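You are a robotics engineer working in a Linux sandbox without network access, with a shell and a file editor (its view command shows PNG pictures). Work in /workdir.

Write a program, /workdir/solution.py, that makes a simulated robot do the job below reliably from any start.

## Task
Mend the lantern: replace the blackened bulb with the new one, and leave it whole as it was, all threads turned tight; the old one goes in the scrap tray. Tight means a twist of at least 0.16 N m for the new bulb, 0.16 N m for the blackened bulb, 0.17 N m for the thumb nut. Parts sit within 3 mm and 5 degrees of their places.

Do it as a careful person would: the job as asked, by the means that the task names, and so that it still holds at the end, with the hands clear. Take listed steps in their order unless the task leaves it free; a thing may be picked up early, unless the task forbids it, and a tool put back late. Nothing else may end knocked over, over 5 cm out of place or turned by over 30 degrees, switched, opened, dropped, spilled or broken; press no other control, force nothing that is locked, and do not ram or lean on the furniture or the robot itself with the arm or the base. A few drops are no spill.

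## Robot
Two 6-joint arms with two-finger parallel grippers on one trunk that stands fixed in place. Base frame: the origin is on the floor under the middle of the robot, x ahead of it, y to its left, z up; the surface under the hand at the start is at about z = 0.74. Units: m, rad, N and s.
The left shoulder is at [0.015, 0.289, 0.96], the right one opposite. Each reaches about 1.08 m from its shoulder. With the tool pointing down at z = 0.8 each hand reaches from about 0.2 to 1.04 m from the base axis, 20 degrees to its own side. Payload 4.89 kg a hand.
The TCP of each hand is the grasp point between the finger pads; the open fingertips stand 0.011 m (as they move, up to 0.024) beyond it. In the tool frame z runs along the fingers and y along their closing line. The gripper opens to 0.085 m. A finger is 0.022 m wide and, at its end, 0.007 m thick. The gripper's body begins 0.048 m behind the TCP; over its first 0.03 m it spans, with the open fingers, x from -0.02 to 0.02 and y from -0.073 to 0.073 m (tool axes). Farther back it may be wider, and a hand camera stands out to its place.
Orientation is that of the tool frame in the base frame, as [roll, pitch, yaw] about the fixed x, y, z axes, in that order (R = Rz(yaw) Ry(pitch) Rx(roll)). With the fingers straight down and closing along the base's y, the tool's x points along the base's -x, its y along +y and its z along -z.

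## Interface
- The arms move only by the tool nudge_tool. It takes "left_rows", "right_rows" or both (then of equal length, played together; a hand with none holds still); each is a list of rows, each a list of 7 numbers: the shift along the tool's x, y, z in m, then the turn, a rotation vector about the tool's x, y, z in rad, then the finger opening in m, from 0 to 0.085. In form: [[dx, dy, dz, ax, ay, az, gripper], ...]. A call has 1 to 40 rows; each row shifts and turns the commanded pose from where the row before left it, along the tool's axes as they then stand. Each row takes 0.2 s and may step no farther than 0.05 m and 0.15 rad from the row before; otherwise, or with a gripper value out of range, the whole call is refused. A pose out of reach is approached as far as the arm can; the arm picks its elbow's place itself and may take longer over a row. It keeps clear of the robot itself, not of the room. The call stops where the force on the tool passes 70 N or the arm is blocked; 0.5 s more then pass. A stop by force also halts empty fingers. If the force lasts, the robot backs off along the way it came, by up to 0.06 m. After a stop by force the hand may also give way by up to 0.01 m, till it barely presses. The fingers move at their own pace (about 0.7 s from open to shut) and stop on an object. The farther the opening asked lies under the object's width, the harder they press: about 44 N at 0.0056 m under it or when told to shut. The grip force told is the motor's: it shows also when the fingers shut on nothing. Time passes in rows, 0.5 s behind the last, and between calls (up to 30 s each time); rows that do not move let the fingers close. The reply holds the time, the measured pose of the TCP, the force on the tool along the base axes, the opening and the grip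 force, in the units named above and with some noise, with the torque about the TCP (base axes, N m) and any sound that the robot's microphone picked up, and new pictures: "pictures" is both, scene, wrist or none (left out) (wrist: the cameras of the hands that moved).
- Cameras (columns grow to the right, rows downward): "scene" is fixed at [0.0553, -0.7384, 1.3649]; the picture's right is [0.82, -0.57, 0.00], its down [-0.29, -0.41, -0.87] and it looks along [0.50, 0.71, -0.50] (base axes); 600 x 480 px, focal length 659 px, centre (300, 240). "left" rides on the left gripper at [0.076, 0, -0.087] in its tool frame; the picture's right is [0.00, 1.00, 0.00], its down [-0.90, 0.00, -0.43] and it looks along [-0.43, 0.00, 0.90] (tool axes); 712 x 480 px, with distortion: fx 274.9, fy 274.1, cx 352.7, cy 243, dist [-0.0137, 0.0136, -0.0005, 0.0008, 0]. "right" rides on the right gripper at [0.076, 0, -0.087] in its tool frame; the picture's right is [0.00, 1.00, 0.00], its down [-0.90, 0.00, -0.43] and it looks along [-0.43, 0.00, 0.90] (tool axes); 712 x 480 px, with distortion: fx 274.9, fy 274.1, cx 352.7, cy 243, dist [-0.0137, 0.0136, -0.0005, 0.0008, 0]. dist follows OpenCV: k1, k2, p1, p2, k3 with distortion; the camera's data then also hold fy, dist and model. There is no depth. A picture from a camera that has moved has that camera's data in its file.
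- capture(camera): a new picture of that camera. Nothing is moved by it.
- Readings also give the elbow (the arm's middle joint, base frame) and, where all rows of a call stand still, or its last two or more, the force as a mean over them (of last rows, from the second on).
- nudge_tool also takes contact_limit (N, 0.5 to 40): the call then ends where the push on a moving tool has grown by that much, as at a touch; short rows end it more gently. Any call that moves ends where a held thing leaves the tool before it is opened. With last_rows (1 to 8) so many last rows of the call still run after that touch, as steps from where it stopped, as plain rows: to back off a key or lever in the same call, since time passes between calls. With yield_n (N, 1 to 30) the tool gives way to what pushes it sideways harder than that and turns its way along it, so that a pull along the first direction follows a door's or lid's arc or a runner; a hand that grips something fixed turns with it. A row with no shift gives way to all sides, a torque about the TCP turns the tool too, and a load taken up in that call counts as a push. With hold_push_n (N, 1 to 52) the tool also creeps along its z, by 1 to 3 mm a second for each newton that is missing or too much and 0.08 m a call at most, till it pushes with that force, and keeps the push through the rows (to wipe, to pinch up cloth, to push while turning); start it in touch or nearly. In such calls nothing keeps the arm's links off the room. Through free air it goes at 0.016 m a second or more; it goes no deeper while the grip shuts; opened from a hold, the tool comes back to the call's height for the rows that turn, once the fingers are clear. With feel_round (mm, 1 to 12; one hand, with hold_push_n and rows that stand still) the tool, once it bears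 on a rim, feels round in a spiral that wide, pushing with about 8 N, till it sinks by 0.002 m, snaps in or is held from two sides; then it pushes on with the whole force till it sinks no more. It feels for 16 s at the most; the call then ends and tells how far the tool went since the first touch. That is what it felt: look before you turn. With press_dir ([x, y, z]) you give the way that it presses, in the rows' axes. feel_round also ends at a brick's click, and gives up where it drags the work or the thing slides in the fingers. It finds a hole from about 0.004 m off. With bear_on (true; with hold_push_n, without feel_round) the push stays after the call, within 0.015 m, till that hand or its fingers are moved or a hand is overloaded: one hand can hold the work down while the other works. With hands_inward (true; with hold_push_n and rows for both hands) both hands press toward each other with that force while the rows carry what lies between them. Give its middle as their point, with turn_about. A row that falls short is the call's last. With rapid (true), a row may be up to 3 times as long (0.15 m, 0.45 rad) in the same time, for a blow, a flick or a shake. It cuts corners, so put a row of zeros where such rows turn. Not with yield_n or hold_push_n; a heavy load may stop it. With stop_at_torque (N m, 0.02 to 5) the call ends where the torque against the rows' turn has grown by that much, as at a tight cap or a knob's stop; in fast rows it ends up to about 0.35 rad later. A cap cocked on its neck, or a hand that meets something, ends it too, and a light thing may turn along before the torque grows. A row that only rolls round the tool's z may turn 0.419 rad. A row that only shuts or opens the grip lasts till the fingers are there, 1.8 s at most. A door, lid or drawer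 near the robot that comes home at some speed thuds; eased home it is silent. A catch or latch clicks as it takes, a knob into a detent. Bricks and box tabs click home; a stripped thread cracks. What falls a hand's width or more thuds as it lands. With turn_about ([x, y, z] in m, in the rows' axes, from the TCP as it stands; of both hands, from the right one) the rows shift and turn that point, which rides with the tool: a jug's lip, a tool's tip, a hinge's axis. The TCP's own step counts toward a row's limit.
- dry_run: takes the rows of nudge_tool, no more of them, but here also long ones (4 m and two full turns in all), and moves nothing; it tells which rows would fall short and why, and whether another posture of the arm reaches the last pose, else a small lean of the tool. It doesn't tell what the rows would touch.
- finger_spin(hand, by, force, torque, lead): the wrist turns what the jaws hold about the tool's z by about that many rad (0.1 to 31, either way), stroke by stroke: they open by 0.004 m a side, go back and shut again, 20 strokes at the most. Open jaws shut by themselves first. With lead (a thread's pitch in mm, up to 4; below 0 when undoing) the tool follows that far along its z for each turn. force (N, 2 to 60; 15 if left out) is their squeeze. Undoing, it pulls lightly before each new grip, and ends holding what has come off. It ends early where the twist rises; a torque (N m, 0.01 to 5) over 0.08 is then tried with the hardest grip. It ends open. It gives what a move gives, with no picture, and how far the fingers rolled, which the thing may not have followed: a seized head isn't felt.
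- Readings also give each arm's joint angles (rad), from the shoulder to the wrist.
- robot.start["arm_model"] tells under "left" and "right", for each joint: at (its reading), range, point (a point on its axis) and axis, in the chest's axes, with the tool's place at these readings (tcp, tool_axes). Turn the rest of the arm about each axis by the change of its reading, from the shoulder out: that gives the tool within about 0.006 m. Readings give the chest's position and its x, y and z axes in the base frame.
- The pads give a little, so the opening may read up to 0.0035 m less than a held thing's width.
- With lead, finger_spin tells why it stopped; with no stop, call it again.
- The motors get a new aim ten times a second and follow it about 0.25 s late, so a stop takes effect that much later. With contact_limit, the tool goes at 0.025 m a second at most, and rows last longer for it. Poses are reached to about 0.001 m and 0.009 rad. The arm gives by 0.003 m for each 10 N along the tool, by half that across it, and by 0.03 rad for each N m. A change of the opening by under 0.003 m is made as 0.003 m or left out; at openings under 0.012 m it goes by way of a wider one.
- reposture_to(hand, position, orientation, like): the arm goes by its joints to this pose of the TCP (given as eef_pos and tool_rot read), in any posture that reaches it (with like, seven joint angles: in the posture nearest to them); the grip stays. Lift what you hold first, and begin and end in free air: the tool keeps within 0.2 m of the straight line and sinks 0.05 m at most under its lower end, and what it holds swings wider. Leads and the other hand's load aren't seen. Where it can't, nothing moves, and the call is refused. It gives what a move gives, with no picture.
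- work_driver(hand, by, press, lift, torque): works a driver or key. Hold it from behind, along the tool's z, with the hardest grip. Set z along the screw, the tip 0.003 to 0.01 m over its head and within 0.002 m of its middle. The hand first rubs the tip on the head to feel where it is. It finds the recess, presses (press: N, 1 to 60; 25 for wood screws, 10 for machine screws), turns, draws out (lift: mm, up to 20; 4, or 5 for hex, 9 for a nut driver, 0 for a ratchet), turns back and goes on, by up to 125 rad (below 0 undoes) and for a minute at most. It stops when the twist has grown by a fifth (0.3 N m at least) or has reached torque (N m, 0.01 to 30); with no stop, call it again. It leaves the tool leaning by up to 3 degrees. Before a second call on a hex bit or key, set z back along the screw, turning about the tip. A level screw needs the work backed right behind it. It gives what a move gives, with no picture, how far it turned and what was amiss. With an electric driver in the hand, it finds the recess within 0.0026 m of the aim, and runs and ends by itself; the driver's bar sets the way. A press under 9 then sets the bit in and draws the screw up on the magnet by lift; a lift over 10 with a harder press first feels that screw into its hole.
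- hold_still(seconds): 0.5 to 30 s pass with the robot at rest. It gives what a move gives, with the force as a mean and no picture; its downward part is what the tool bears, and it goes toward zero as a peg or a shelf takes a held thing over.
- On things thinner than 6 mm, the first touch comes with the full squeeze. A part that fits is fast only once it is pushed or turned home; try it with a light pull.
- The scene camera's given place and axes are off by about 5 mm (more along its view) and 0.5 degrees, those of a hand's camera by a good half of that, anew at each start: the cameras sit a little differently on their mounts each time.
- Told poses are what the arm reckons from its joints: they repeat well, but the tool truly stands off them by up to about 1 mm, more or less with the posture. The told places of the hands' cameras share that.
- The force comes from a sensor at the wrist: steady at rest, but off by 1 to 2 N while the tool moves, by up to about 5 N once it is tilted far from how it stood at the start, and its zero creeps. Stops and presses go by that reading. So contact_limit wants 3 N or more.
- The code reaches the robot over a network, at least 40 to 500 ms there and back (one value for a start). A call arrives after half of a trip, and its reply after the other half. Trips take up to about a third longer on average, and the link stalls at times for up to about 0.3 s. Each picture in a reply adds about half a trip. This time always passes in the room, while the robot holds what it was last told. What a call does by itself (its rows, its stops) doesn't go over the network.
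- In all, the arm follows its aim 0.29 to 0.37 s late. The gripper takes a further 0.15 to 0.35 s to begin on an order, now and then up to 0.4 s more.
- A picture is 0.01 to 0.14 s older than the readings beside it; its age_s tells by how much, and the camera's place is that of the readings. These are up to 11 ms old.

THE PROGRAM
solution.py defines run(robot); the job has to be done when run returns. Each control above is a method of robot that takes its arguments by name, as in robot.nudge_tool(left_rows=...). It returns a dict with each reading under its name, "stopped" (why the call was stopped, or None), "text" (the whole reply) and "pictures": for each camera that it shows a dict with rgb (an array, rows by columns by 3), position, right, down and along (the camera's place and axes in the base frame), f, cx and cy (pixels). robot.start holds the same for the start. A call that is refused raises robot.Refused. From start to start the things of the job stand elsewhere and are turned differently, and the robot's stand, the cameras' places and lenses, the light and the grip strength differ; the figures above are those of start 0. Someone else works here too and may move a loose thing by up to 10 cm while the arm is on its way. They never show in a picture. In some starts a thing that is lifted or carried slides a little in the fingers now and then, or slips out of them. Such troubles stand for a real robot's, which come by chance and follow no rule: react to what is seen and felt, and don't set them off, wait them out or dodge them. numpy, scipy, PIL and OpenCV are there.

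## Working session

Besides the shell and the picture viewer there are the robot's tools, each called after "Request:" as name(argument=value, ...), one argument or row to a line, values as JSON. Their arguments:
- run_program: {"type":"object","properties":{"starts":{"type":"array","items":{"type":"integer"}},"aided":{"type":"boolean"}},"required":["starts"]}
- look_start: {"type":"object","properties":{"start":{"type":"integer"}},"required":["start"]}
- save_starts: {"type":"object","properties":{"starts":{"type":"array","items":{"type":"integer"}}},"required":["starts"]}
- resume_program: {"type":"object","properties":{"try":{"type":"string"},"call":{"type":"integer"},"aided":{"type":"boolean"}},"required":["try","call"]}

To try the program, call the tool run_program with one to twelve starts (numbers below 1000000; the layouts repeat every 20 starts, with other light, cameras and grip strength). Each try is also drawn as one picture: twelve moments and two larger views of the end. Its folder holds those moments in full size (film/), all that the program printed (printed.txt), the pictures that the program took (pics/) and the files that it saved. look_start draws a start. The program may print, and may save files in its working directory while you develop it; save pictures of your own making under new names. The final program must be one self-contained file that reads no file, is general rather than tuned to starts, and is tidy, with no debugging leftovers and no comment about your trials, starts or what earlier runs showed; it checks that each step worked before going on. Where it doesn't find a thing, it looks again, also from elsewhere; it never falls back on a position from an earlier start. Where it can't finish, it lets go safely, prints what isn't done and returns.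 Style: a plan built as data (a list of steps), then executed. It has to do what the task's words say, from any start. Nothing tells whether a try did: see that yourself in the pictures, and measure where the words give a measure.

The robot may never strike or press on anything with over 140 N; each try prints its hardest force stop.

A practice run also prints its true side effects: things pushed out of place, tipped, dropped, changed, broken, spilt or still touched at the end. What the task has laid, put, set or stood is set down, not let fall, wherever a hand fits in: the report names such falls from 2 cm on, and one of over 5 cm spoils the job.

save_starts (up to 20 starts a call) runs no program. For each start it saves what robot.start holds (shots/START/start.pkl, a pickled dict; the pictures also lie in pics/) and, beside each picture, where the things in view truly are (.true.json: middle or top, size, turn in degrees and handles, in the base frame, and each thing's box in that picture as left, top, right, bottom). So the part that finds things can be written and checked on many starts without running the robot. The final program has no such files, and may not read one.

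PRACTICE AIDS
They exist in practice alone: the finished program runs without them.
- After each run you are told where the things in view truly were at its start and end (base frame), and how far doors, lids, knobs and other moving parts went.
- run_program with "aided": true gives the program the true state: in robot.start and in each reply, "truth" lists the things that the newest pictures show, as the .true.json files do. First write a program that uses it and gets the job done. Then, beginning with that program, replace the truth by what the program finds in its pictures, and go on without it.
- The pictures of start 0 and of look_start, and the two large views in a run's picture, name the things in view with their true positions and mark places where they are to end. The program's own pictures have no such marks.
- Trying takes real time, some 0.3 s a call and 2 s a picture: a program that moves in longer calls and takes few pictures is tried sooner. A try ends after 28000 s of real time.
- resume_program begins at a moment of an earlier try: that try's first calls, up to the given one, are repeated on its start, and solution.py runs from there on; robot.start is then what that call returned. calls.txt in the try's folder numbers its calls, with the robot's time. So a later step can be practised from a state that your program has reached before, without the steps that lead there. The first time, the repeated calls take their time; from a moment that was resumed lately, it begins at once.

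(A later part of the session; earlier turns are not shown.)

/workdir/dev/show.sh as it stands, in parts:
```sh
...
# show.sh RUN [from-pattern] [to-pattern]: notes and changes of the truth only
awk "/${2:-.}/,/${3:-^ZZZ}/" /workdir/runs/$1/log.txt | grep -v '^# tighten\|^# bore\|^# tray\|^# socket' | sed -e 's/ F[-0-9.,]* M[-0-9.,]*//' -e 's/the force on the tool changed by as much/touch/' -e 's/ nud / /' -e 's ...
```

Request:
run_program(
  starts=[203,207,215,218,220,221,224,225,226],
  aided=true,
)

```text
start 203: the program ran to its end; ended at 2588 s after 1067 calls; force stops 0; side effects: none; picture: runs/034_start203/film.png
truly, at the start (base frame, m): caged glass middle [0.613, -0.06, 0.824], turned -90.0 degrees; new bulb middle [0.479, 0.027, 0.781], turned -80.0 degrees; thumb nut middle [0.613, 0.002, 0.782], turned -90.0 degrees; thumb nut middle [0.613, -0.122, 0.782], turned -90.0 degrees; blackened bulb middle [0.613, -0.06, 0.807], turned -90.0 degrees; scrap tray top [0.578, -0.23, 0.744], turned 90.0 degrees; socket lid middle [0.722, 0.245, 0.794], turned to -0.0 degrees (shut 0.0, open 115.0); green sample socket middle [0.718, 0.245, 0.768], turned -90.0 degrees; brown mailer right inner wall middle [0.543, 0.267, 0.741], turned to 0.0 degrees (shut 90.0, open 0.0); brown mailer right wall top middle [0.543, 0.304, 0.741], turned to 0.0 degrees (shut 90.0, open 0.0); brown mailer right back ear middle [0.63, 0.356, 0.741], turned to 0.0 degrees (shut 90.0, open 0.0); brown mailer right outer wall middle [0.543, 0.342, 0.741], turned to -0.0 degrees (shut 90.0, open 0.0); brown mailer right lid wing middle [0.718, 0.362, 0.741], turned to 0.0 degrees (shut 90.0, open 0.0); scrap tray middle [0.578, -0.23, 0.757], turned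 -90.0 degrees; brown mailer right front ear middle [0.456, 0.356, 0.741], turned to -0.0 degrees (shut 90.0, open 0.0); green bus bar middle [0.638, -0.355, 0.747], turned 0.0 degrees
truly, at the end (base frame, m): caged glass middle [0.613, -0.059, 0.824], turned -90.0 degrees; new bulb middle [0.479, 0.027, 0.781], turned -80.0 degrees; thumb nut middle [0.617, 0.082, 0.747], turned -115.0 degrees; thumb nut middle [0.541, -0.138, 0.747], turned -180.0 degrees; blackened bulb middle [0.613, -0.06, 0.807], turned -90.0 degrees; scrap tray top [0.578, -0.232, 0.744], turned 89.0 degrees; brown mailer left front ear middle [0.456, 0.584, 0.741], turned to -0.0 degrees (shut 90.0, open 0.0); brown mailer front wall middle [0.455, 0.47, 0.741], turned to 0.0 degrees (shut 90.0, open 0.0); brown mailer left outer wall middle [0.543, 0.598, 0.741], turned to -0.0 degrees (shut 90.0, open 0.0); brown mailer middle [0.543, 0.47, 0.741], turned -90.0 degrees; bulb holder middle [0.484, -0.002, 0.75], turned -80.0 degrees; brown mailer left back ear middle [0.63, 0.584, 0.741], turned to 0.0 degrees (shut 90.0, open 0.0); brown mailer right front ear middle [0.456, 0.356, 0.741], turned to -0.0 degrees (shut 90.0, open 0.0); brown mailer back wall middle [0.632, 0.47, 0.741], turned to -0.0 degrees (shut 90.0, open 0.0); scrap tray middle [0.578, -0.232, 0.757], turned -91.0 degrees; brown mailer right outer wall middle [0.543, 0.342, 0.741], turned to -0.0 degrees (shut 90.0, open 0.0)
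truly, parts that move: socket lid turns from 0 (shut) to 115 (open) degrees: -0 at the start, -0 to -0 on the way, -0 at the end; brown mailer right inner wall turns from 90 (shut) to 0 (open) degrees: 0 at the start, 0 to 0 on the way, 0 at the end; brown mailer right wall top turns from 90 (shut) to 0 (open) degrees: 0 at the start, 0 to 0 on the way, 0 at the end; brown mailer right back ear turns from 90 (shut) to 0 (open) degrees: 0 at the start, 0 to 0 on the way, 0 at the end; brown mailer right outer wall turns from 90 (shut) to 0 (open) degrees: -0 at the start, -0 to -0 on the way, -0 at the end; brown mailer right lid wing turns from 90 (shut) to 0 (open) degrees: 0 at the start, 0 to 0 on the way, 0 at the end; brown mailer right front ear turns from 90 (shut) to 0 (open) degrees: -0 at the start, -0 to -0 on the way, -0 at the end; brown mailer left front ear turns from 90 (shut) to 0 (open) degrees: -0 at the start, -0 to -0 on the way, -0 at the end
Trying to recover: stopped in row 3 (right hand): the arm was blocked (forearm on something outside); the commanded pose is now the measured one
Trying to recover: the hand met something at the thumb nut
Trying to recover: the hand met something at the thumb nut
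Trying to recover: stopped in row 3 (right hand): the arm was blocked (forearm on something outside); the commanded pose is now the measured one
Trying to recover: the thumb nut will not stand
Trying to recover: the hand met something at the thumb nut
Trying to recover: the hand met something at the thumb nut
Trying to recover: something is in the way of the thumb nut
Trying to recover: stopped in row 1 (right hand): the arm was blocked (forearm on something outside); the commanded pose is now the measured one
[True, True, True, True, True, True, True]

start 207: the program ran to its end; ended at 4157 s after 1972 calls; force stops 0; side effects: none; picture: runs/034_start207/film.png
truly, at the start (base frame, m): caged glass middle [0.563, 0.09, 0.824], turned -90.0 degrees; new bulb middle [0.466, 0.097, 0.781], turned -102.0 degrees; thumb nut middle [0.563, 0.152, 0.782], turned -90.0 degrees; thumb nut middle [0.563, 0.028, 0.782], turned -90.0 degrees; blackened bulb middle [0.563, 0.09, 0.807], turned -90.0 degrees; scrap tray top [0.6, -0.062, 0.744], turned -80.0 degrees; socket lid middle [0.672, 0.395, 0.794], turned to -0.0 degrees (shut 0.0, open 115.0); green sample socket middle [0.668, 0.395, 0.768], turned -90.0 degrees; green bus bar middle [0.588, -0.205, 0.747], turned 0.0 degrees; brown mailer right lid wing middle [0.668, 0.512, 0.741], turned to 0.0 degrees (shut 90.0, open 0.0); brown bus bar middle [0.588, -0.245, 0.747], turned 0.0 degrees; brown mailer right back ear middle [0.58, 0.506, 0.741], turned to 0.0 degrees (shut 90.0, open 0.0); cartridge fuse middle [0.733, -0.26, 0.76], turned -90.0 degrees; blue bus bar middle [0.588, -0.285, 0.747], turned 0.0 degrees; scrap tray middle [0.6, -0.062, 0.757], turned 100.0 degrees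; fuse block middle [0.733, -0.26, 0.747], turned -90.0 degrees
truly, at the end (base frame, m): caged glass middle [0.563, 0.089, 0.824], turned -91.0 degrees; new bulb middle [0.466, 0.097, 0.781], turned -103.0 degrees; thumb nut middle [0.531, 0.204, 0.752], turned 30.0 degrees; thumb nut middle [0.435, -0.024, 0.747], turned -108.0 degrees; blackened bulb middle [0.563, 0.09, 0.807], turned -90.0 degrees; scrap tray top [0.603, -0.077, 0.744], turned -74.0 degrees; rocker switch middle [0.523, -0.47, 0.753], turned -90.0 degrees; terminal block middle [0.523, -0.415, 0.747], turned -90.0 degrees; bulb holder middle [0.459, 0.068, 0.75], turned -103.0 degrees; strip base middle [0.618, -0.485, 0.769], turned -90.0 degrees; strip gland middle [0.528, -0.337, 0.752], turned -180.0 degrees; scrap tray middle [0.603, -0.077, 0.757], turned 106.0 degrees; strip hood middle [0.733, -0.485, 0.759], turned -90.0 degrees; neutral bar middle [0.513, -0.875, 0.751], turned -90.0 degrees; blue bus bar middle [0.588, -0.285, 0.747], turned 0.0 degrees; lantern leaflet middle [0.813, 0.121, 0.873], turned -93.0 degrees
truly, parts that move: socket lid turns from 0 (shut) to 115 (open) degrees: -0 at the start, -0 to -0 on the way, -0 at the end; brown mailer right lid wing turns from 90 (shut) to 0 (open) degrees: 0 at the start, 0 to 0 on the way, 0 at the end; brown mailer right back ear turns from 90 (shut) to 0 (open) degrees: 0 at the start, 0 to 0 on the way, 0 at the end; brown mailer right inner wall turns from 90 (shut) to 0 (open) degrees: 0 at the start, 0 to 0 on the way, 0 at the end; brown mailer right wall top turns from 90 (shut) to 0 (open) degrees: 0 at the start, 0 to 0 on the way, 0 at the end; brown mailer right outer wall turns from 90 (shut) to 0 (open)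 degrees: -0 at the start, -0 to -0 on the way, -0 at the end; brown mailer right front ear turns from 90 (shut) to 0 (open) degrees: -0 at the start, -0 to -0 on the way, -0 at the end; brown mailer back wall turns from 90 (shut) to 0 (open) degrees: -0 at the start, -0 to -0 on the way, -0 at the end
Trying to recover: the hand met something at the thumb nut
Trying to recover: the thumb nut will not stand
Trying to recover: the thumb nut will not stand
Trying to recover: the thumb nut will not stand
Trying to recover: the thumb nut will not stand
Trying to recover: the thumb nut will not stand
Trying to recover: the thumb nut will not stand
Trying to recover: the thumb nut will not stand
Trying to recover: the thumb nut will not stand
[True, True, True, True, True, False]

start 215: the program ran to its end; ended at 1896 s after 907 calls; force stops 0; side effects: none; picture: runs/034_start215/film.png
truly, at the start (base frame, m): caged glass middle [0.613, -0.06, 0.824], turned -90.0 degrees; new bulb middle [0.468, -0.117, 0.781], turned -103.0 degrees; thumb nut middle [0.613, 0.002, 0.782], turned -90.0 degrees; thumb nut middle [0.613, -0.122, 0.782], turned -90.0 degrees; blackened bulb middle [0.613, -0.06, 0.807], turned -90.0 degrees; scrap tray top [0.578, -0.23, 0.744], turned 90.0 degrees; blue bus bar middle [0.638, -0.435, 0.747], turned 0.0 degrees; strip gland middle [0.578, -0.487, 0.752], turned -180.0 degrees; brown bus bar middle [0.638, -0.395, 0.747], turned 0.0 degrees; green bus bar middle [0.638, -0.355, 0.747], turned 0.0 degrees; cartridge fuse middle [0.783, -0.41, 0.76], turned -90.0 degrees; socket lid middle [0.722, 0.245, 0.794], turned to -0.0 degrees (shut 0.0, open 115.0); terminal block middle [0.573, -0.565, 0.747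], turned -90.0 degrees; fuse block middle [0.783, -0.41, 0.747], turned -90.0 degrees; brown mailer right inner wall middle [0.543, 0.267, 0.741], turned to 0.0 degrees (shut 90.0, open 0.0); rocker switch middle [0.573, -0.62, 0.753], turned -90.0 degrees
truly, at the end (base frame, m): caged glass middle [0.613, -0.06, 0.824], turned -90.0 degrees; new bulb middle [0.468, -0.117, 0.781], turned -103.0 degrees; thumb nut middle [0.557, 0.043, 0.747], turned -162.0 degrees; thumb nut middle [0.582, -0.139, 0.747], turned -40.0 degrees; blackened bulb middle [0.613, -0.06, 0.807], turned -90.0 degrees; scrap tray top [0.576, -0.266, 0.744], turned 70.0 degrees; brown mailer left front ear middle [0.456, 0.584, 0.741], turned to -0.0 degrees (shut 90.0, open 0.0); brown mailer front wall middle [0.455, 0.47, 0.741], turned to 0.0 degrees (shut 90.0, open 0.0); brown mailer left outer wall middle [0.543, 0.598, 0.741], turned to -0.0 degrees (shut 90.0, open 0.0); brown mailer left wall top middle [0.543, 0.636, 0.741], turned to 0.0 degrees (shut 90.0, open 0.0); brown mailer left inner wall middle [0.543, 0.673, 0.741], turned to 0.0 degrees (shut 90.0, open 0.0); brown mailer middle [0.543, 0.47, 0.741], turned -90.0 degrees; bulb holder middle [0.461, -0.146, 0.75], turned -103.0 degrees; brown mailer left back ear middle [0.63, 0.584, 0.741], turned to 0.0 degrees (shut 90.0, open 0.0); brown mailer right front ear middle [0.456, 0.356, 0.741], turned to -0.0 degrees (shut 90.0, open 0.0); brown mailer back wall middle [0.632, 0.47, 0.741], turned to -0.0 degrees (shut 90.0, open 0.0)
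truly, parts that move: socket lid turns from 0 (shut) to 115 (open) degrees: -0 at the start, -0 to -0 on the way, -0 at the end; brown mailer right inner wall turns from 90 (shut) to 0 (open) degrees: 0 at the start, 0 to 0 on the way, 0 at the end; brown mailer front wall turns from 90 (shut) to 0 (open) degrees: 0 at the start, 0 to 0 on the way, 0 at the end; brown mailer left front ear turns from 90 (shut) to 0 (open) degrees: -0 at the start, -0 to -0 on the way, -0 at the end; brown mailer right front ear turns from 90 (shut) to 0 (open) degrees: -0 at the start, -0 to -0 on the way, -0 at the end; brown mailer left outer wall turns from 90 (shut) to 0 (open) degrees: -0 at the start, -0 to -0 on the way, -0 at the end; brown mailer right outer wall turns from 90 (shut) to 0 (open) degrees: -0 at the start, -0 to -0 on the way, -0 at the end; brown mailer left wall top turns from 90 (shut) to 0 (open) degrees: 0 at the start, 0 to 0 on the way, 0 at the end
Trying to recover: stopped in row 3 (right hand): the held thing left the tool; the commanded pose is now the measured one
Trying to recover: stopped in row 3 (right hand): the held thing left the tool; the commanded pose is now the measured one
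[True, True, True, True, True, True, True]

start 218: the program ran to its end; ended at 1543 s after 670 calls; force stops 0; side effects: none; picture: runs/034_start218/film.png
truly, at the start (base frame, m): caged glass middle [0.563, -0.01, 0.824], turned -90.0 degrees; new bulb middle [0.467, 0.02, 0.781], turned -111.0 degrees; thumb nut middle [0.563, 0.052, 0.782], turned -90.0 degrees; thumb nut middle [0.563, -0.072, 0.782], turned -90.0 degrees; blackened bulb middle [0.563, -0.01, 0.807], turned -90.0 degrees; scrap tray top [0.528, -0.18, 0.744], turned 90.0 degrees; socket lid middle [0.672, 0.295, 0.794], turned to -0.0 degrees (shut 0.0, open 115.0); green sample socket middle [0.668, 0.295, 0.768], turned -90.0 degrees; brown mailer right back ear middle [0.58, 0.406, 0.741], turned to 0.0 degrees (shut 90.0, open 0.0); brown mailer right lid wing middle [0.668, 0.412, 0.741], turned to 0.0 degrees (shut 90.0, open 0.0); brown mailer right inner wall middle [0.493, 0.317, 0.741], turned to 0.0 degrees (shut 90.0, open 0.0); brown mailer right wall top middle [0.493, 0.354, 0.741], turned to 0.0 degrees (shut 90.0, open 0.0); brown mailer right outer wall middle [0.493, 0.392, 0.741], turned to -0.0 degrees (shut 90.0, open 0.0); cartridge fuse middle [0.733, -0.36, 0.76], turned -90.0 degrees; brown mailer lid middle [0.668, 0.52, 0.741], turned to -0.0 degrees (shut 90.0, open 0.0); brown mailer back wall middle [0.582, 0.52, 0.741], turned to -0.0 degrees (shut 90.0, open 0.0)
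truly, at the end (base frame, m): caged glass middle [0.563, -0.01, 0.824], turned -90.0 degrees; new bulb middle [0.467, 0.02, 0.781], turned -111.0 degrees; thumb nut middle [0.518, 0.111, 0.747], turned -90.0 degrees; thumb nut middle [0.368, -0.065, 0.747], turned -6.0 degrees; blackened bulb middle [0.563, -0.01, 0.807], turned -90.0 degrees; scrap tray top [0.528, -0.182, 0.744], turned 90.0 degrees; brown mailer left front ear middle [0.406, 0.634, 0.741], turned to -0.0 degrees (shut 90.0, open 0.0); brown mailer left outer wall middle [0.493, 0.648, 0.741], turned to -0.0 degrees (shut 90.0, open 0.0); brown mailer left wall top middle [0.493, 0.686, 0.741], turned to 0.0 degrees (shut 90.0, open 0.0); brown mailer front wall middle [0.405, 0.52, 0.741], turned to 0.0 degrees (shut 90.0, open 0.0); brown mailer left inner wall middle [0.493, 0.723, 0.741], turned to 0.0 degrees (shut 90.0, open 0.0); brown mailer middle [0.493, 0.52, 0.741], turned -90.0 degrees; brown mailer left back ear middle [0.58, 0.634, 0.741], turned to 0.0 degrees (shut 90.0, open 0.0); bulb holder middle [0.456, -0.008, 0.75], turned -111.0 degrees; brown mailer back wall middle [0.582, 0.52, 0.741], turned to -0.0 degrees (shut 90.0, open 0.0); brown mailer right front ear middle [0.406, 0.406, 0.741], turned to -0.0 degrees (shut 90.0, open 0.0)
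truly, parts that move: socket lid turns from 0 (shut) to 115 (open) degrees: -0 at the start, -0 to -0 on the way, -0 at the end; brown mailer right back ear turns from 90 (shut) to 0 (open) degrees: 0 at the start, 0 to 0 on the way, 0 at the end; brown mailer right lid wing turns from 90 (shut) to 0 (open) degrees: 0 at the start, 0 to 0 on the way, 0 at the end; brown mailer right inner wall turns from 90 (shut) to 0 (open) degrees: 0 at the start, 0 to 0 on the way, 0 at the end; brown mailer right wall top turns from 90 (shut) to 0 (open) degrees: 0 at the start, 0 to 0 on the way, 0 at the end; brown mailer right outer wall turns from 90 (shut) to 0 (open) degrees: -0 at the start, -0 to -0 on the way, -0 at the end; brown mailer lid turns from 90 (shut) to 0 (open) degrees: -0 at the start, -0 to -0 on the way, -0 at the end; brown mailer back wall turns from 90 (shut) to 0 (open) degrees: -0 at the start, -0 to -0 on the way, -0 at the end
Trying to take the left nut off: stopped in row 2 (right hand): the held thing left the tool; the commanded pose is now the measured one
Trying to take the left nut off: stopped in row 2 (right hand): the held thing left the tool; the commanded pose is now the measured one
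Trying to recover: stopped in row 2 (right hand): the held thing left the tool; the commanded pose is now the measured one
Trying to recover: stopped in row 2 (right hand): the held thing left the tool; the commanded pose is now the measured one
[True, True, True, True, True, True, True]

start 220: the program ran to its end; ended at 1957 s after 986 calls; force stops 0; side effects: cl nut1 on the floor; picture: runs/034_start220/film.png
truly, at the start (base frame, m): caged glass middle [0.563, -0.06, 0.824], turned -90.0 degrees; new bulb middle [0.392, -0.011, 0.781], turned -73.0 degrees; thumb nut middle [0.563, 0.002, 0.782], turned -90.0 degrees; thumb nut middle [0.563, -0.122, 0.782], turned -90.0 degrees; blackened bulb middle [0.563, -0.06, 0.807], turned -90.0 degrees; scrap tray top [0.528, -0.23, 0.744], turned 90.0 degrees; socket lid middle [0.672, 0.245, 0.794], turned to -0.0 degrees (shut 0.0, open 115.0); green sample socket middle [0.668, 0.245, 0.768], turned -90.0 degrees; cartridge fuse middle [0.733, -0.41, 0.76], turned -90.0 degrees; fuse block middle [0.733, -0.41, 0.747], turned -90.0 degrees; lantern leaflet middle [0.873, -0.012, 0.873], turned -93.0 degrees; brown mailer right lid wing middle [0.668, 0.362, 0.741], turned to 0.0 degrees (shut 90.0, open 0.0); brown bus bar middle [0.588, -0.395, 0.747], turned 0.0 degrees; green bus bar middle [0.588, -0.355, 0.747], turned 0.0 degrees; blue bus bar middle [0.588, -0.435, 0.747], turned 0.0 degrees; brown mailer right back ear middle [0.58, 0.356, 0.741], turned to 0.0 degrees (shut 90.0, open 0.0)
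truly, at the end (base frame, m): caged glass middle [0.563, -0.06, 0.824], turned -90.0 degrees; new bulb middle [0.392, -0.011, 0.781], turned -73.0 degrees; thumb nut middle [0.51, 0.059, 0.747], turned -120.0 degrees; thumb nut middle [0.419, -0.383, 0.012], turned -123.0 degrees; blackened bulb middle [0.563, -0.06, 0.807], turned -90.0 degrees; scrap tray top [0.527, -0.242, 0.744], turned 91.0 degrees; brown mailer left front ear middle [0.406, 0.584, 0.741], turned to -0.0 degrees (shut 90.0, open 0.0); brown mailer left outer wall middle [0.493, 0.598, 0.741], turned to -0.0 degrees (shut 90.0, open 0.0); brown mailer front wall middle [0.405, 0.47, 0.741], turned to 0.0 degrees (shut 90.0, open 0.0); brown mailer middle [0.493, 0.47, 0.741], turned -90.0 degrees; brown mailer left back ear middle [0.58, 0.584, 0.741], turned to 0.0 degrees (shut 90.0, open 0.0); bulb holder middle [0.401, -0.039, 0.75], turned -73.0 degrees; brown mailer back wall middle [0.582, 0.47, 0.741], turned to -0.0 degrees (shut 90.0, open 0.0); brown mailer right front ear middle [0.406, 0.356, 0.741], turned to -0.0 degrees (shut 90.0, open 0.0); brown mailer right outer wall middle [0.493, 0.342, 0.741], turned to -0.0 degrees (shut 90.0, open 0.0); brown mailer left lid wing middle [0.668, 0.578, 0.741], turned to 0.0 degrees (shut 90.0, open 0.0)
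truly, parts that move: socket lid turns from 0 (shut) to 115 (open) degrees: -0 at the start, -0 to -0 on the way, -0 at the end; brown mailer right lid wing turns from 90 (shut) to 0 (open) degrees: 0 at the start, 0 to 0 on the way, 0 at the end; brown mailer right back ear turns from 90 (shut) to 0 (open) degrees: 0 at the start, 0 to 0 on the way, 0 at the end; brown mailer left front ear turns from 90 (shut) to 0 (open) degrees: -0 at the start, -0 to -0 on the way, -0 at the end; brown mailer front wall turns from 90 (shut) to 0 (open) degrees: 0 at the start, 0 to 0 on the way, 0 at the end; brown mailer left outer wall turns from 90 (shut) to 0 (open) degrees: -0 at the start, -0 to -0 on the way, -0 at the end; brown mailer left wall top turns from 90 (shut) to 0 (open) degrees: 0 at the start, 0 to 0 on the way, 0 at the end; brown mailer left inner wall turns from 90 (shut) to 0 (open) degrees: 0 at the start, 0 to 0 on the way, 0 at the end
Trying to recover: stopped in row 2 (right hand): the held thing left the tool; the commanded pose is now the measured one
Trying to recover: stopped in row 4 (right hand): the held thing left the tool; the commanded pose is now the measured one
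Trying to recover: the thumb nut is nowhere to be seen
Trying to recover: the thumb nut is nowhere to be seen
Trying to recover: the thumb nut is nowhere to be seen
Trying to recover: the thumb nut is nowhere to be seen
Trying to recover: the thumb nut is nowhere to be seen
Trying to recover: the thumb nut is nowhere to be seen
Trying to recover: the thumb nut is nowhere to be seen
[True, True, True, True, True, True, False]

start 221: the program ran to its end; ended at 3275 s after 1720 calls; force stops 0; side effects: none; picture: runs/034_start221/film.png
truly, at the start (base frame, m): caged glass middle [0.713, 0.14, 0.824], turned -90.0 degrees; new bulb middle [0.608, 0.275, 0.781], turned -81.0 degrees; thumb nut middle [0.713, 0.202, 0.782], turned -90.0 degrees; thumb nut middle [0.713, 0.078, 0.782], turned -90.0 degrees; blackened bulb middle [0.713, 0.14, 0.807], turned -90.0 degrees; scrap tray top [0.678, -0.03, 0.744], turned 90.0 degrees; brown mailer right inner wall middle [0.643, 0.467, 0.741], turned to 0.0 degrees (shut 90.0, open 0.0); socket lid middle [0.822, 0.445, 0.794], turned to -0.0 degrees (shut 0.0, open 115.0); brown mailer right wall top middle [0.643, 0.504, 0.741], turned to 0.0 degrees (shut 90.0, open 0.0); bulb holder middle [0.613, 0.246, 0.75], turned -81.0 degrees; brown mailer right outer wall middle [0.643, 0.542, 0.741], turned to -0.0 degrees (shut 90.0, open 0.0); green sample socket middle [0.818, 0.445, 0.768], turned -90.0 degrees; brown mailer right front ear middle [0.556, 0.556, 0.741], turned to -0.0 degrees (shut 90.0, open 0.0); brown mailer right back ear middle [0.73, 0.556, 0.741], turned to 0.0 degrees (shut 90.0, open 0.0); brown mailer right lid wing middle [0.818, 0.562, 0.741], turned to 0.0 degrees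 (shut 90.0, open 0.0); brown mailer middle [0.643, 0.67, 0.741], turned -90.0 degrees
truly, at the end (base frame, m): caged glass middle [0.713, 0.14, 0.824], turned -89.0 degrees; new bulb middle [0.608, 0.275, 0.781], turned -81.0 degrees; thumb nut middle [0.576, 0.152, 0.747], turned 34.0 degrees; thumb nut middle [0.686, 0.088, 0.749], turned 156.0 degrees; blackened bulb middle [0.713, 0.14, 0.807], turned -90.0 degrees; scrap tray top [0.678, -0.03, 0.744], turned 90.0 degrees; bulb holder middle [0.613, 0.246, 0.75], turned -81.0 degrees; scrap tray middle [0.678, -0.03, 0.757], turned -90.0 degrees; rocker switch middle [0.673, -0.42, 0.753], turned -90.0 degrees; terminal block middle [0.673, -0.365, 0.747], turned -90.0 degrees; strip gland middle [0.678, -0.287, 0.752], turned -180.0 degrees
truly, parts that move: brown mailer right inner wall turns from 90 (shut) to 0 (open) degrees: 0 at the start, 0 to 0 on the way, 0 at the end; socket lid turns from 0 (shut) to 115 (open) degrees: -0 at the start, -0 to -0 on the way, -0 at the end; brown mailer right wall top turns from 90 (shut) to 0 (open) degrees: 0 at the start, 0 to 0 on the way, 0 at the end; brown mailer right outer wall turns from 90 (shut) to 0 (open) degrees: -0 at the start, -0 to -0 on the way, -0 at the end; brown mailer right front ear turns from 90 (shut) to 0 (open) degrees: -0 at the start, -0 to -0 on the way, -0 at the end; brown mailer right back ear turns from 90 (shut) to 0 (open) degrees: 0 at the start, 0 to 0 on the way, 0 at the end; brown mailer right lid wing turns from 90 (shut) to 0 (open) degrees: 0 at the start, 0 to 0 on the way, 0 at the end; brown mailer lid turns from 90 (shut) to 0 (open) degrees: -0 at the start, -0 to -0 on the way, -0 at the end
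Trying to recover: the thumb nut will not stand
Trying to recover: the thumb nut will not stand
Trying to recover: the thumb nut will not stand
Trying to recover: the thumb nut will not stand
Trying to recover: stopped in row 3 (left hand): the held thing left the tool; the commanded pose is now the measured one
Trying to recover: stopped in row 2 (left hand): the held thing left the tool; the commanded pose is now the measured one
Trying to recover: stopped in row 2 (left hand): the held thing left the tool; the commanded pose is now the measured one
Trying to set aside what is held: stopped in row 1 (left hand): the held thing left the tool; the commanded pose is now the measured one
Trying to fall: the jaws did not close on the thumb nut
Trying to recover: the hand met something at the thumb nut
Trying to recover: the hand met something at the thumb nut
Trying to recover: the hand met something at the thumb nut
Trying to recover: the hand met something at the thumb nut
Trying to recover: the thumb nut is nowhere to be seen
Trying to recover: the thumb nut is nowhere to be seen
Trying to recover: the thumb nut is nowhere to be seen
Trying to recover: the thumb nut is nowhere to be seen
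[True, False]

start 224: the program ran to its end; ended at 3752 s after 1653 calls; force stops 0; side effects: none; picture: runs/034_start224/film.png
truly, at the start (base frame, m): caged glass middle [0.613, 0.04, 0.824], turned -90.0 degrees; new bulb middle [0.441, 0.047, 0.781], turned -103.0 degrees; thumb nut middle [0.613, 0.102, 0.782], turned -90.0 degrees; thumb nut middle [0.613, -0.022, 0.782], turned -90.0 degrees; blackened bulb middle [0.613, 0.04, 0.807], turned -90.0 degrees; scrap tray top [0.578, -0.13, 0.744], turned 90.0 degrees; brown bus bar middle [0.638, -0.295, 0.747], turned 0.0 degrees; blue bus bar middle [0.638, -0.335, 0.747], turned 0.0 degrees; green bus bar middle [0.638, -0.255, 0.747], turned 0.0 degrees; cartridge fuse middle [0.783, -0.31, 0.76], turned -90.0 degrees; strip gland middle [0.578, -0.387, 0.752], turned -180.0 degrees; fuse block middle [0.783, -0.31, 0.747], turned -90.0 degrees; brown mailer right inner wall middle [0.543, 0.367, 0.741], turned to 0.0 degrees (shut 90.0, open 0.0); bulb holder middle [0.434, 0.018, 0.75], turned -103.0 degrees; socket lid middle [0.722, 0.345, 0.794], turned to -0.0 degrees (shut 0.0, open 115.0); scrap tray middle [0.578, -0.13, 0.757], turned -90.0 degrees
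truly, at the end (base frame, m): caged glass middle [0.613, 0.04, 0.824], turned -90.0 degrees; new bulb middle [0.441, 0.047, 0.781], turned -103.0 degrees; thumb nut middle [0.49, 0.096, 0.747], turned 50.0 degrees; thumb nut middle [0.606, 0.167, 0.752], turned 180.0 degrees; blackened bulb middle [0.613, 0.04, 0.807], turned -90.0 degrees; scrap tray top [0.578, -0.13, 0.744], turned 90.0 degrees; rocker switch middle [0.573, -0.52, 0.753], turned -90.0 degrees; terminal block middle [0.573, -0.465, 0.747], turned -90.0 degrees; bulb holder middle [0.434, 0.018, 0.75], turned -103.0 degrees; lantern leaflet middle [0.779, 0.055, 0.873], turned -87.0 degrees; strip gland middle [0.578, -0.387, 0.752], turned -180.0 degrees; strip base middle [0.668, -0.535, 0.769], turned -90.0 degrees; scrap tray middle [0.578, -0.13, 0.757], turned -90.0 degrees; neutral bar middle [0.563, -0.925, 0.751], turned -90.0 degrees; blue bus bar middle [0.638, -0.335, 0.747], turned 0.0 degrees
truly, parts that move: brown mailer right inner wall turns from 90 (shut) to 0 (open) degrees: 0 at the start, 0 to 0 on the way, 0 at the end; socket lid turns from 0 (shut) to 115 (open) degrees: -0 at the start, -0 to -0 on the way, -0 at the end; brown mailer front wall turns from 90 (shut) to 0 (open) degrees: 0 at the start, 0 to 0 on the way, 0 at the end; brown mailer left front ear turns from 90 (shut) to 0 (open) degrees: -0 at the start, -0 to -0 on the way, -0 at the end; brown mailer right front ear turns from 90 (shut) to 0 (open) degrees: -0 at the start, -0 to -0 on the way, -0 at the end; brown mailer left outer wall turns from 90 (shut) to 0 (open) degrees: -0 at the start, -0 to -0 on the way, -0 at the end; brown mailer left wall top turns from 90 (shut) to 0 (open) degrees: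 0 at the start, 0 to 0 on the way, 0 at the end; brown mailer right outer wall turns from 90 (shut) to 0 (open) degrees: -0 at the start, -0 to -0 on the way, -0 at the end
Trying to recover: the thumb nut will not stand
Trying to recover: the thumb nut will not stand
Trying to recover: the thumb nut will not stand
Trying to recover: the thumb nut will not stand
Trying to recover: the thumb nut will not stand
Trying to recover: the thumb nut will not stand
Trying to recover: the thumb nut will not stand
Trying to recover: the thumb nut will not stand
[False]

start 225: the program ran to its end; ended at 1528 s after 806 calls; force stops 0; side effects: none; picture: runs/034_start225/film.png
truly, at the start (base frame, m): caged glass middle [0.613, 0.09, 0.824], turned -90.0 degrees; new bulb middle [0.496, 0.166, 0.781], turned -125.0 degrees; thumb nut middle [0.613, 0.152, 0.782], turned -90.0 degrees; thumb nut middle [0.613, 0.028, 0.782], turned -90.0 degrees; blackened bulb middle [0.613, 0.09, 0.807], turned -90.0 degrees; scrap tray top [0.578, -0.08, 0.744], turned 90.0 degrees; green bus bar middle [0.638, -0.205, 0.747], turned 0.0 degrees; brown bus bar middle [0.638, -0.245, 0.747], turned 0.0 degrees; blue bus bar middle [0.638, -0.285, 0.747], turned 0.0 degrees; cartridge fuse middle [0.783, -0.26, 0.76], turned -90.0 degrees; strip gland middle [0.578, -0.337, 0.752], turned -180.0 degrees; fuse block middle [0.783, -0.26, 0.747], turned -90.0 degrees; scrap tray middle [0.578, -0.08, 0.757], turned -90.0 degrees; socket lid middle [0.722, 0.395, 0.794], turned to -0.0 degrees (shut 0.0, open 115.0); bulb holder middle [0.479, 0.141, 0.75], turned -125.0 degrees; brown mailer right inner wall middle [0.543, 0.417, 0.741], turned to 0.0 degrees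 (shut 90.0, open 0.0)
truly, at the end (base frame, m): caged glass middle [0.613, 0.09, 0.824], turned -90.0 degrees; new bulb middle [0.496, 0.166, 0.781], turned -125.0 degrees; thumb nut middle [0.521, 0.246, 0.747], turned 65.0 degrees; thumb nut middle [0.639, 0.028, 0.747], turned -162.0 degrees; blackened bulb middle [0.613, 0.09, 0.807], turned -90.0 degrees; scrap tray top [0.579, -0.081, 0.744], turned 90.0 degrees; rocker switch middle [0.573, -0.47, 0.753], turned -90.0 degrees; bulb holder middle [0.479, 0.141, 0.75], turned -125.0 degrees; terminal block middle [0.573, -0.415, 0.747], turned -90.0 degrees; strip gland middle [0.578, -0.337, 0.752], turned -180.0 degrees; strip base middle [0.668, -0.485, 0.769], turned -90.0 degrees; scrap tray middle [0.579, -0.081, 0.757], turned -90.0 degrees; lantern leaflet middle [0.808, 0.086, 0.873], turned -89.0 degrees; neutral bar middle [0.563, -0.875, 0.751], turned -90.0 degrees; blue bus bar middle [0.638, -0.285, 0.747], turned 0.0 degrees
truly, parts that move: socket lid turns from 0 (shut) to 115 (open) degrees: -0 at the start, -0 to -0 on the way, -0 at the end; brown mailer right inner wall turns from 90 (shut) to 0 (open) degrees: 0 at the start, 0 to 0 on the way, 0 at the end; brown mailer right wall top turns from 90 (shut) to 0 (open) degrees: 0 at the start, 0 to 0 on the way, 0 at the end; brown mailer right outer wall turns from 90 (shut) to 0 (open) degrees: -0 at the start, -0 to -0 on the way, -0 at the end; brown mailer right front ear turns from 90 (shut) to 0 (open) degrees: -0 at the start, -0 to -0 on the way, -0 at the end; brown mailer right back ear turns from 90 (shut) to 0 (open) degrees: 0 at the start, 0 to 0 on the way, 0 at the end; brown mailer right lid wing turns from 90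 (shut) to 0 (open) degrees: 0 at the start, 0 to 0 on the way, 0 at the end; brown mailer lid turns from 90 (shut) to 0 (open) degrees: -0 at the start, -0 to -0 on the way, -0 at the end
Trying to take the left nut off: stopped in row 1 (left hand): the held thing left the tool; the commanded pose is now the measured one
Trying to take the right nut off: stopped in row 8 (left hand): the held thing left the tool; the commanded pose is now the measured one
Trying to fall: the jaws did not close on the thumb nut
Trying to recover: stopped in row 2 (left hand): the held thing left the tool; the commanded pose is now the measured one
Trying to recover: the thumb nut is nowhere to be seen
Trying to recover: the hand met something at the thumb nut
Trying to recover: the thumb nut is nowhere to be seen
Trying to recover: the thumb nut is nowhere to be seen
Trying to recover: the thumb nut is nowhere to be seen
Trying to recover: the thumb nut is nowhere to be seen
Trying to recover: the hand met something at the thumb nut
Trying to recover: the thumb nut is nowhere to be seen
[True, False]

start 226: the program ran to its end; ended at 910 s after 414 calls; force stops 0; side effects: none; picture: runs/034_start226/film.png
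truly, at the start (base frame, m): caged glass middle [0.613, 0.04, 0.824], turned -90.0 degrees; new bulb middle [0.465, 0.1, 0.781], turned -57.0 degrees; thumb nut middle [0.613, 0.102, 0.782], turned -90.0 degrees; thumb nut middle [0.613, -0.022, 0.782], turned -90.0 degrees; blackened bulb middle [0.613, 0.04, 0.807], turned -90.0 degrees; scrap tray top [0.578, -0.13, 0.744], turned 90.0 degrees; brown mailer right inner wall middle [0.543, 0.367, 0.741], turned to 0.0 degrees (shut 90.0, open 0.0); socket lid middle [0.722, 0.345, 0.794], turned to -0.0 degrees (shut 0.0, open 115.0); brown mailer right wall top middle [0.543, 0.404, 0.741], turned to 0.0 degrees (shut 90.0, open 0.0); brown mailer right outer wall middle [0.543, 0.442, 0.741], turned to -0.0 degrees (shut 90.0, open 0.0); green sample socket middle [0.718, 0.345, 0.768], turned -90.0 degrees; scrap tray middle [0.578, -0.13, 0.757], turned -90.0 degrees; brown mailer right front ear middle [0.456, 0.456, 0.741], turned to -0.0 degrees (shut 90.0, open 0.0); brown mailer right back ear middle [0.63, 0.456, 0.741], turned to 0.0 degrees (shut 90.0, open 0.0); green bus bar middle [0.638, -0.255, 0.747], turned 0.0 degrees; brown bus bar middle [0.638, -0.295, 0.747], turned 0.0 degrees
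truly, at the end (base frame, m): caged glass middle [0.614, 0.04, 0.824], turned -90.0 degrees; new bulb middle [0.465, 0.1, 0.781], turned -57.0 degrees; thumb nut middle [0.509, 0.168, 0.747], turned 47.0 degrees; thumb nut middle [0.573, 0.0, 0.749], turned 139.0 degrees; blackened bulb middle [0.613, 0.04, 0.807], turned -90.0 degrees; scrap tray top [0.578, -0.13, 0.744], turned 90.0 degrees; rocker switch middle [0.573, -0.52, 0.753], turned -90.0 degrees; bulb holder middle [0.481, 0.075, 0.75], turned -57.0 degrees; terminal block middle [0.573, -0.465, 0.747], turned -90.0 degrees; strip gland middle [0.578, -0.387, 0.752], turned -180.0 degrees; scrap tray middle [0.578, -0.13, 0.757], turned -90.0 degrees; strip base middle [0.668, -0.535, 0.769], turned -90.0 degrees; neutral bar middle [0.563, -0.925, 0.751], turned -90.0 degrees; blue bus bar middle [0.638, -0.335, 0.747], turned 0.0 degrees
truly, parts that move: brown mailer right inner wall turns from 90 (shut) to 0 (open) degrees: 0 at the start, 0 to 0 on the way, 0 at the end; socket lid turns from 0 (shut) to 115 (open) degrees: -0 at the start, -0 to -0 on the way, -0 at the end; brown mailer right wall top turns from 90 (shut) to 0 (open) degrees: 0 at the start, 0 to 0 on the way, 0 at the end; brown mailer right outer wall turns from 90 (shut) to 0 (open) degrees: -0 at the start, -0 to -0 on the way, -0 at the end; brown mailer right front ear turns from 90 (shut) to 0 (open) degrees: -0 at the start, -0 to -0 on the way, -0 at the end; brown mailer right back ear turns from 90 (shut) to 0 (open) degrees: 0 at the start, 0 to 0 on the way, 0 at the end; brown mailer right lid wing turns from 90 (shut) to 0 (open) degrees: 0 at the start, 0 to 0 on the way, 0 at the end; brown mailer lid turns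 from 90 (shut) to 0 (open) degrees: -0 at the start, -0 to -0 on the way, -0 at the end
Trying to recover: the hand met something at the thumb nut
Trying to recover: the hand met something at the thumb nut
Trying to recover: the hand met something at the thumb nut
Trying to recover: the hand met something at the thumb nut
Trying to recover: the hand met something at the thumb nut
Trying to recover: the hand met something at the thumb nut
Trying to recover: the hand met something at the thumb nut
Trying to recover: the hand met something at the thumb nut
[True, False]
```

```bash
cd /workdir; cp dev/v3/solution.py solution.py
f(){ n=$(grep -n "# DROP" runs/034_start$1/log.txt | sed -n "$2p" | cut -d: -f1); sed -n "$n,\$p" runs/034_start$1/log.txt | grep '^# \(pose\|grip\|open\|rake\|TROUB\|DROP\)' | sed -e 's/np.float64//g' -e 's/\(\.[0-9][0-9][0-9]\)[0-9]*/\1/g' -e 's/Grip(position=array//' -e 's/opening.*//' | tr -s ' ' | cut -c1-110 | head -$3; }; echo 224; f 224 1 16; echo 207; f 207 6 16; echo 221; f 221 1 16
```

```text
224
# DROP at [618. -24. 851.] [ 5.009 -2.901 0. ]
# pose [674.668 -35.606 751.414] 0.74 36 80 [0.923 0.886 0.853 0.838]
# grip ((0.051), ([ 0.674, -0.035, 0.768]), yaw=(0.0), pitch=(-0.0), turn=(0.0), 
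# open spot [0.605 0.165 0.74 ] -1.570 0.005
# pose [607.724 163.135 752. ] 0.74 90 0 [0.859 0.854 0.824 0.862]
# grip ((0.029), ([0.607, 0.163, 0.770]), yaw=(0.0), pitch=(-0.0), turn=(0.0), 
# open spot [0.605 0.165 0.74 ] -1.570 -0.019
# pose [605.480 165.047 752. ] 0.74 90 -90 [0.854 0.816 0.829 0.855]
# grip ((0.019), ([0.605, 0.165 , 0.770]), yaw=(-1.570), pitch=(-0.0), turn=(0.0), 
# open spot [0.605 0.165 0.74 ] -1.570 -0.019
# pose [604.886 163.266 752. ] 0.74 90 -90 [0.859 0.846 0.812 0.833]
# grip ((0.019), ([0.604, 0.163, 0.770]), yaw=(-1.570), pitch=(-0.0), turn=(0.0), 
# open spot [0.605 0.165 0.74 ] -1.570 -0.019
# pose [605.018 165.510 752. ] 0.74 90 -90 [0.879 0.844 0.808 0.865]
# grip ((0.019), ([0.605 , 0.165, 0.770]), yaw=(-1.570), pitch=(-0.0), turn=(0.0), 
# open spot [0.605 0.165 0.74 ] -1.570 -0.019
207
# DROP at [550. 159. 833.] [-12.916 6.974 0. ]
# pose [551.537 170.5 751.414] 0.74 36 60 [0.874 0.907 0.862]
# grip ((0.045), ([0.546, 0.175, 0.768]), yaw=(-0.785), pitch=-0.0, turn=0.0, 
# open spot [0.530 0.201 0.74 ] -1.047 -0.033
# pose [533.372 203.673 752. ] 0.74 90 25 [0.823 0.772 0.820 0.835]
# grip ((0.027), ([0.533, 0.203, 0.770]), yaw=(-0.261), pitch=(-0.0), turn=(0.0), 
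# open spot [0.530 0.201 0.74 ] -1.047 -0.034
# pose [532.909 204.267 752. ] 0.74 90 25 [0.817 0.765 0.814 0.832]
# grip ((0.027), ([0.532, 0.204, 0.770]), yaw=(-0.261), pitch=(-0.0), turn=(0.0), 
# open spot [0.530 0.201 0.74 ] -1.047 -0.034
# pose [531.853 205.323 752. ] 0.74 90 25 [0.816 0.762 0.81 0.821]
# grip ((0.027), ([0.531, 0.205, 0.770]), yaw=(0.436), pitch=(-0.0), turn=(0.0), 
# open spot [0.530 0.201 0.74 ] -1.047 -0.034
# pose [531.259 201.560 752. ] 0.74 90 -60 [0.762 0.840 0.759 0.847]
# grip ((0.018), ([0.531, 0.201, 0.770]), yaw=(-1.047), pitch=(-0.0), turn=(0.0), 
# open spot [0.530 0.201 0.74 ] -1.047 -0.034
221
# DROP at [705. 76. 855.] [-7.988 -0.84 0. ]
# pose [700.356 51.162 751.414] 0.74 36 -25 [0.933 0.856 0.936]
# grip ((0.039), ([0.699, 0.051, 0.768]), yaw=(1.308), pitch=(-0.0), turn=(0.0), 
# open spot [0.789 0.047 0.74 ] 1.047 0.004
# pose [791.207 44.661 752. ] 0.74 90 -30 [0.796 0.804 0.795 0.791]
# grip ((0.035), ([0.791, 0.044, 0.770]), yaw=(0.0), pitch=(-0.0), turn=(0.0), 
# open spot [0.789 0.047 0.74 ] 1.047 -0.012
# pose [789.688 47.499 752. ] 0.74 90 25 [0.805 0.77 0.797 0.829]
# grip ((0.026), ([0.789, 0.047, 0.770]), yaw=(0.436), pitch=(-0.0), turn=(0.0), 
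# open spot [0.789 0.047 0.74 ] 1.047 -0.013
# pose [788.963 46.774 752. ] 0.74 90 65 [0.819 0.761 0.759 0.812]
# grip ((0.033), ([0.789 , 0.046, 0.770]), yaw=(1.134), pitch=(-0.0), turn=(0.0), 
# open spot [0.789 0.047 0.74 ] 1.047 -0.013
# pose [788.963 46.180 752. ] 0.74 90 65 [0.818 0.746 0.745 0.832]
# grip ((0.033), ([0.789 , 0.046, 0.770]), yaw=(1.134), pitch=(-0.0), turn=(0.0), 
# open spot [0.789 0.047 0.74 ] 1.047 -0.013
```

```bash
cd /workdir; f(){ n=$(grep -n "# DROP" runs/034_start$1/log.txt | sed -n "$2p" | cut -d: -f1); sed -n "$n,\$p" runs/034_start$1/log.txt | grep '^# \(pose\|grip\|open\|rake\|TROUB\|DROP\)\|STOP\|hold_\| n(' | sed -e 's/np.float64//g' -e 's/ F[-0-9.,]* M[-0-9.,]*//' -e 's/the force on the tool changed by as much/touch/' -e 's/\(\.[0-9][0-9][0-9]\)[0-9]*/\1/g' -e 's/Grip(position=array//' -e 's/opening.*//' -e 's/ nud//' -e 's/ t[0-9]* / /' | tr -s ' ' | cut -c1-120 | head -$3; }; echo 226; f 226 2 26; echo 225; f 225 2 34; echo 221; f 221 2 34
```

```text
226
# DROP at [610. -22. 856.] [-3.541 -0.216 0. ]
# pose [572.812 1.4 751.414] 0.74 36 65 [0.918 0.907 0.819]
# grip ((0.079), ([ 0.566, -0.002 , 0.768]), yaw=(0.523), pitch=-0.0, turn=0.0, 
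274 contact=6 567.2,-1.6,794.2 y0.52 w0.042 g0.1 STOP touch
275 contact=6 567.3,-1.6,794.1 y0.53 w0.042 g0.1 STOP touch
# TROUBLE recover : the hand met something at the thumb nut
# pose [573.246 1.289 751.414] 0.74 36 75 [0.950 0.865 0.838]
# grip ((0.117), ([ 0.569, -0.004, 0.768]), yaw=(1.047), pitch=-0.0, turn=0.0, 
293 contact=6 569.7,-5.3,794.2 y1.05 w0.042 g0.0 STOP touch
294 contact=6 570.2,-5.2,794.0 y1.05 w0.042 g0.1 STOP touch
# TROUBLE recover : the hand met something at the thumb nut
# pose [573.264 1.115 751.414] 0.74 36 75 [0.936 0.883 0.867]
312 contact=6 568.8,-2.8,794.2 y0.79 w0.004 g0.0 STOP touch
313 contact=6 569.0,-2.8,794.1 y0.79 w0.004 g0.1 STOP touch
# TROUBLE recover : the hand met something at the thumb nut
# pose [573.007 1.193 751.414] 0.74 36 75 [0.954 0.880 0.829]
# grip ((0.115), ([ 0.566, -0.002, 0.768]), yaw=(0.523), pitch=-0.0, turn=0.0, 
331 contact=6 566.9,-1.8,794.3 y0.52 w0.042 g0.1 STOP touch
332 contact=6 566.8,-1.8,794.1 y0.52 w0.042 g0.1 STOP touch
# TROUBLE recover : the hand met something at the thumb nut
# pose [573.142 1.569 751.414] 0.74 36 75 [0.957 0.876 0.843]
350 contact=6 568.6,-2.6,794.2 y0.78 w0.004 g0.0 STOP touch
351 contact=6 568.7,-2.6,794.1 y0.78 w0.004 g0.1 STOP touch
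# TROUBLE recover : the hand met something at the thumb nut
# pose [572.653 1.399 751.414] 0.74 36 70 [0.941 0.908 0.815]
# grip ((0.114), ([ 0.566, -0.002, 0.768]), yaw=(0.523), pitch=-0.0, turn=0.0, 
225
# DROP at [633. 26. 830.] [19.713 -1.071 0. ]
# TROUBLE recover : the thumb nut is nowhere to be seen
# pose [638.4 28.762 744.25 ] 0.74 180 -180 [0.883 0.498 0.893 ]
# grip ((0.096), ([0.641, 0.023, 0.766]), yaw=(2.094), pitch=-0.349, turn=1.396, 
498 contact=6 641.8,22.8,809.3 y2.09 w0.042 g0.3 STOP touch
499 contact=6 641.9,22.8,809.3 y2.09 w0.042 g0.8 STOP touch
# TROUBLE recover : the hand met something at the thumb nut
# TROUBLE recover : the thumb nut is nowhere to be seen
# TROUBLE recover : the thumb nut is nowhere to be seen
# TROUBLE recover : the thumb nut is nowhere to be seen
# TROUBLE recover : the thumb nut is nowhere to be seen
# pose [638.287 29.112 744.25 ] 0.74 180 -180 [0.872 0.484 0.885]
# grip ((0.112), ([0.635, 0.023, 0.766]), yaw=(1.047), pitch=-0.349, turn=1.396, 
734 contact=6 636.0,24.4,807.7 y1.05 w0.042 g0.0 STOP touch
735 contact=6 635.5,24.9,807.6 y1.05 w0.042 g0.0 STOP touch
# TROUBLE recover : the hand met something at the thumb nut
# TROUBLE recover : the thumb nut is nowhere to be seen
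221
# DROP at [701. 73. 859.] [-12.798 -4.909 0. ]
1377 700.7,73.0,858.7 y1.57 w0.049 g0.1 n(690,86,749,153,36)
# pose [690.093 83.25 749.75 ] 0.74 0 -180 [0.939 0.885 0.916]
# grip ((0.111), ([0.684, 0.078, 0.768]), yaw=(0.785), pitch=-0.0, turn=0.0, 
1393 contact=6 685.9,77.7,796.9 y0.79 w0.042 g0.5 STOP touch
1394 contact=6 685.7,78.3,796.9 y0.79 w0.042 g0.4 STOP touch
# TROUBLE recover : the hand met something at the thumb nut
# pose [690.674 83.681 749.75 ] 0.74 0 -180 [0.917 0.891 0.903]
# grip ((0.133), ([0.689, 0.080, 0.768]), yaw=1.405, pitch=-0.157, turn=0.628, 
1412 contact=6 689.0,79.9,814.3 y1.40 w0.042 g0.0 STOP touch
1413 contact=6 689.5,79.8,814.2 y1.40 w0.042 g0.1 STOP touch
# TROUBLE recover : the hand met something at the thumb nut
# pose [690.787 83.675 749.75 ] 0.74 0 -180 [0.940 0.897 0.908]
1433 contact=4 685.8,81.6,784.8 y1.05 w0.003 g0.0 STOP touch n(690,86,749,153,35)
1434 contact=4 685.5,81.1,784.8 y1.05 w0.003 g0.5 STOP touch n(690,86,749,153,36)
# rake [690.311 83.540 749.75 ] [685.115 80.540 784.212] [-30.310 -17.5 0. ] 1.047 [0.384 0.559 0.587]
1435 hold_pu=4 655.4,63.6,769.1 y1.05 w0.004 g0.1 n(687,85,749,155,36)
# pose [686.899 84.022 751.414] 0.74 36 80 [0.875 0.879 0.818 ]
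# grip ((0.073), ([0.683, 0.081 , 0.768]), yaw=(0.785), pitch=(-0.157), turn=(0.628), 
1449 contact=6 683.5,81.2,796.0 y0.79 w0.042 g0.1 STOP touch
1450 contact=6 683.8,80.8,796.0 y0.79 w0.042 g0.0 STOP touch
# TROUBLE recover : the hand met something at the thumb nut
# pose [686.289 83.458 751.414] 0.74 36 -95 [0.890 0.949 0.883]
# grip ((0.131), ([0.684, 0.080, 0.768]), yaw=0.927, pitch=-0.157, turn=0.628, 
1469 contact=6 685.2,80.9,812.5 y0.92 w0.042 g0.0 STOP touch
1470 contact=6 685.5,80.6,812.5 y0.92 w0.042 g0.1 STOP touch
# TROUBLE recover : the hand met something at the thumb nut
# pose [687.039 83.647 749.75 ] 0.74 0 -180 [0.906 0.927 0.876]
1490 contact=4 680.6,80.4,779.7 y0.78 w0.003 g0.0 STOP touch n(691,88,747,158,0)
1491 contact=4 681.2,79.9,779.8 y0.78 w0.003 g0.1 STOP touch
# rake [685.814 82.737 749.75 ] [680.617 79.737 784.212] [-33.807 -9.058 0. ] 0.785 [ 0.582 0.162 -4.412]
1492 hold_pu=4 647.3,70.9,765.1 y0.78 w0.003 g0.0 n(686,88,749,156,37)
# TROUBLE recover : the thumb nut is nowhere to be seen
# TROUBLE recover : the thumb nut is nowhere to be seen
```

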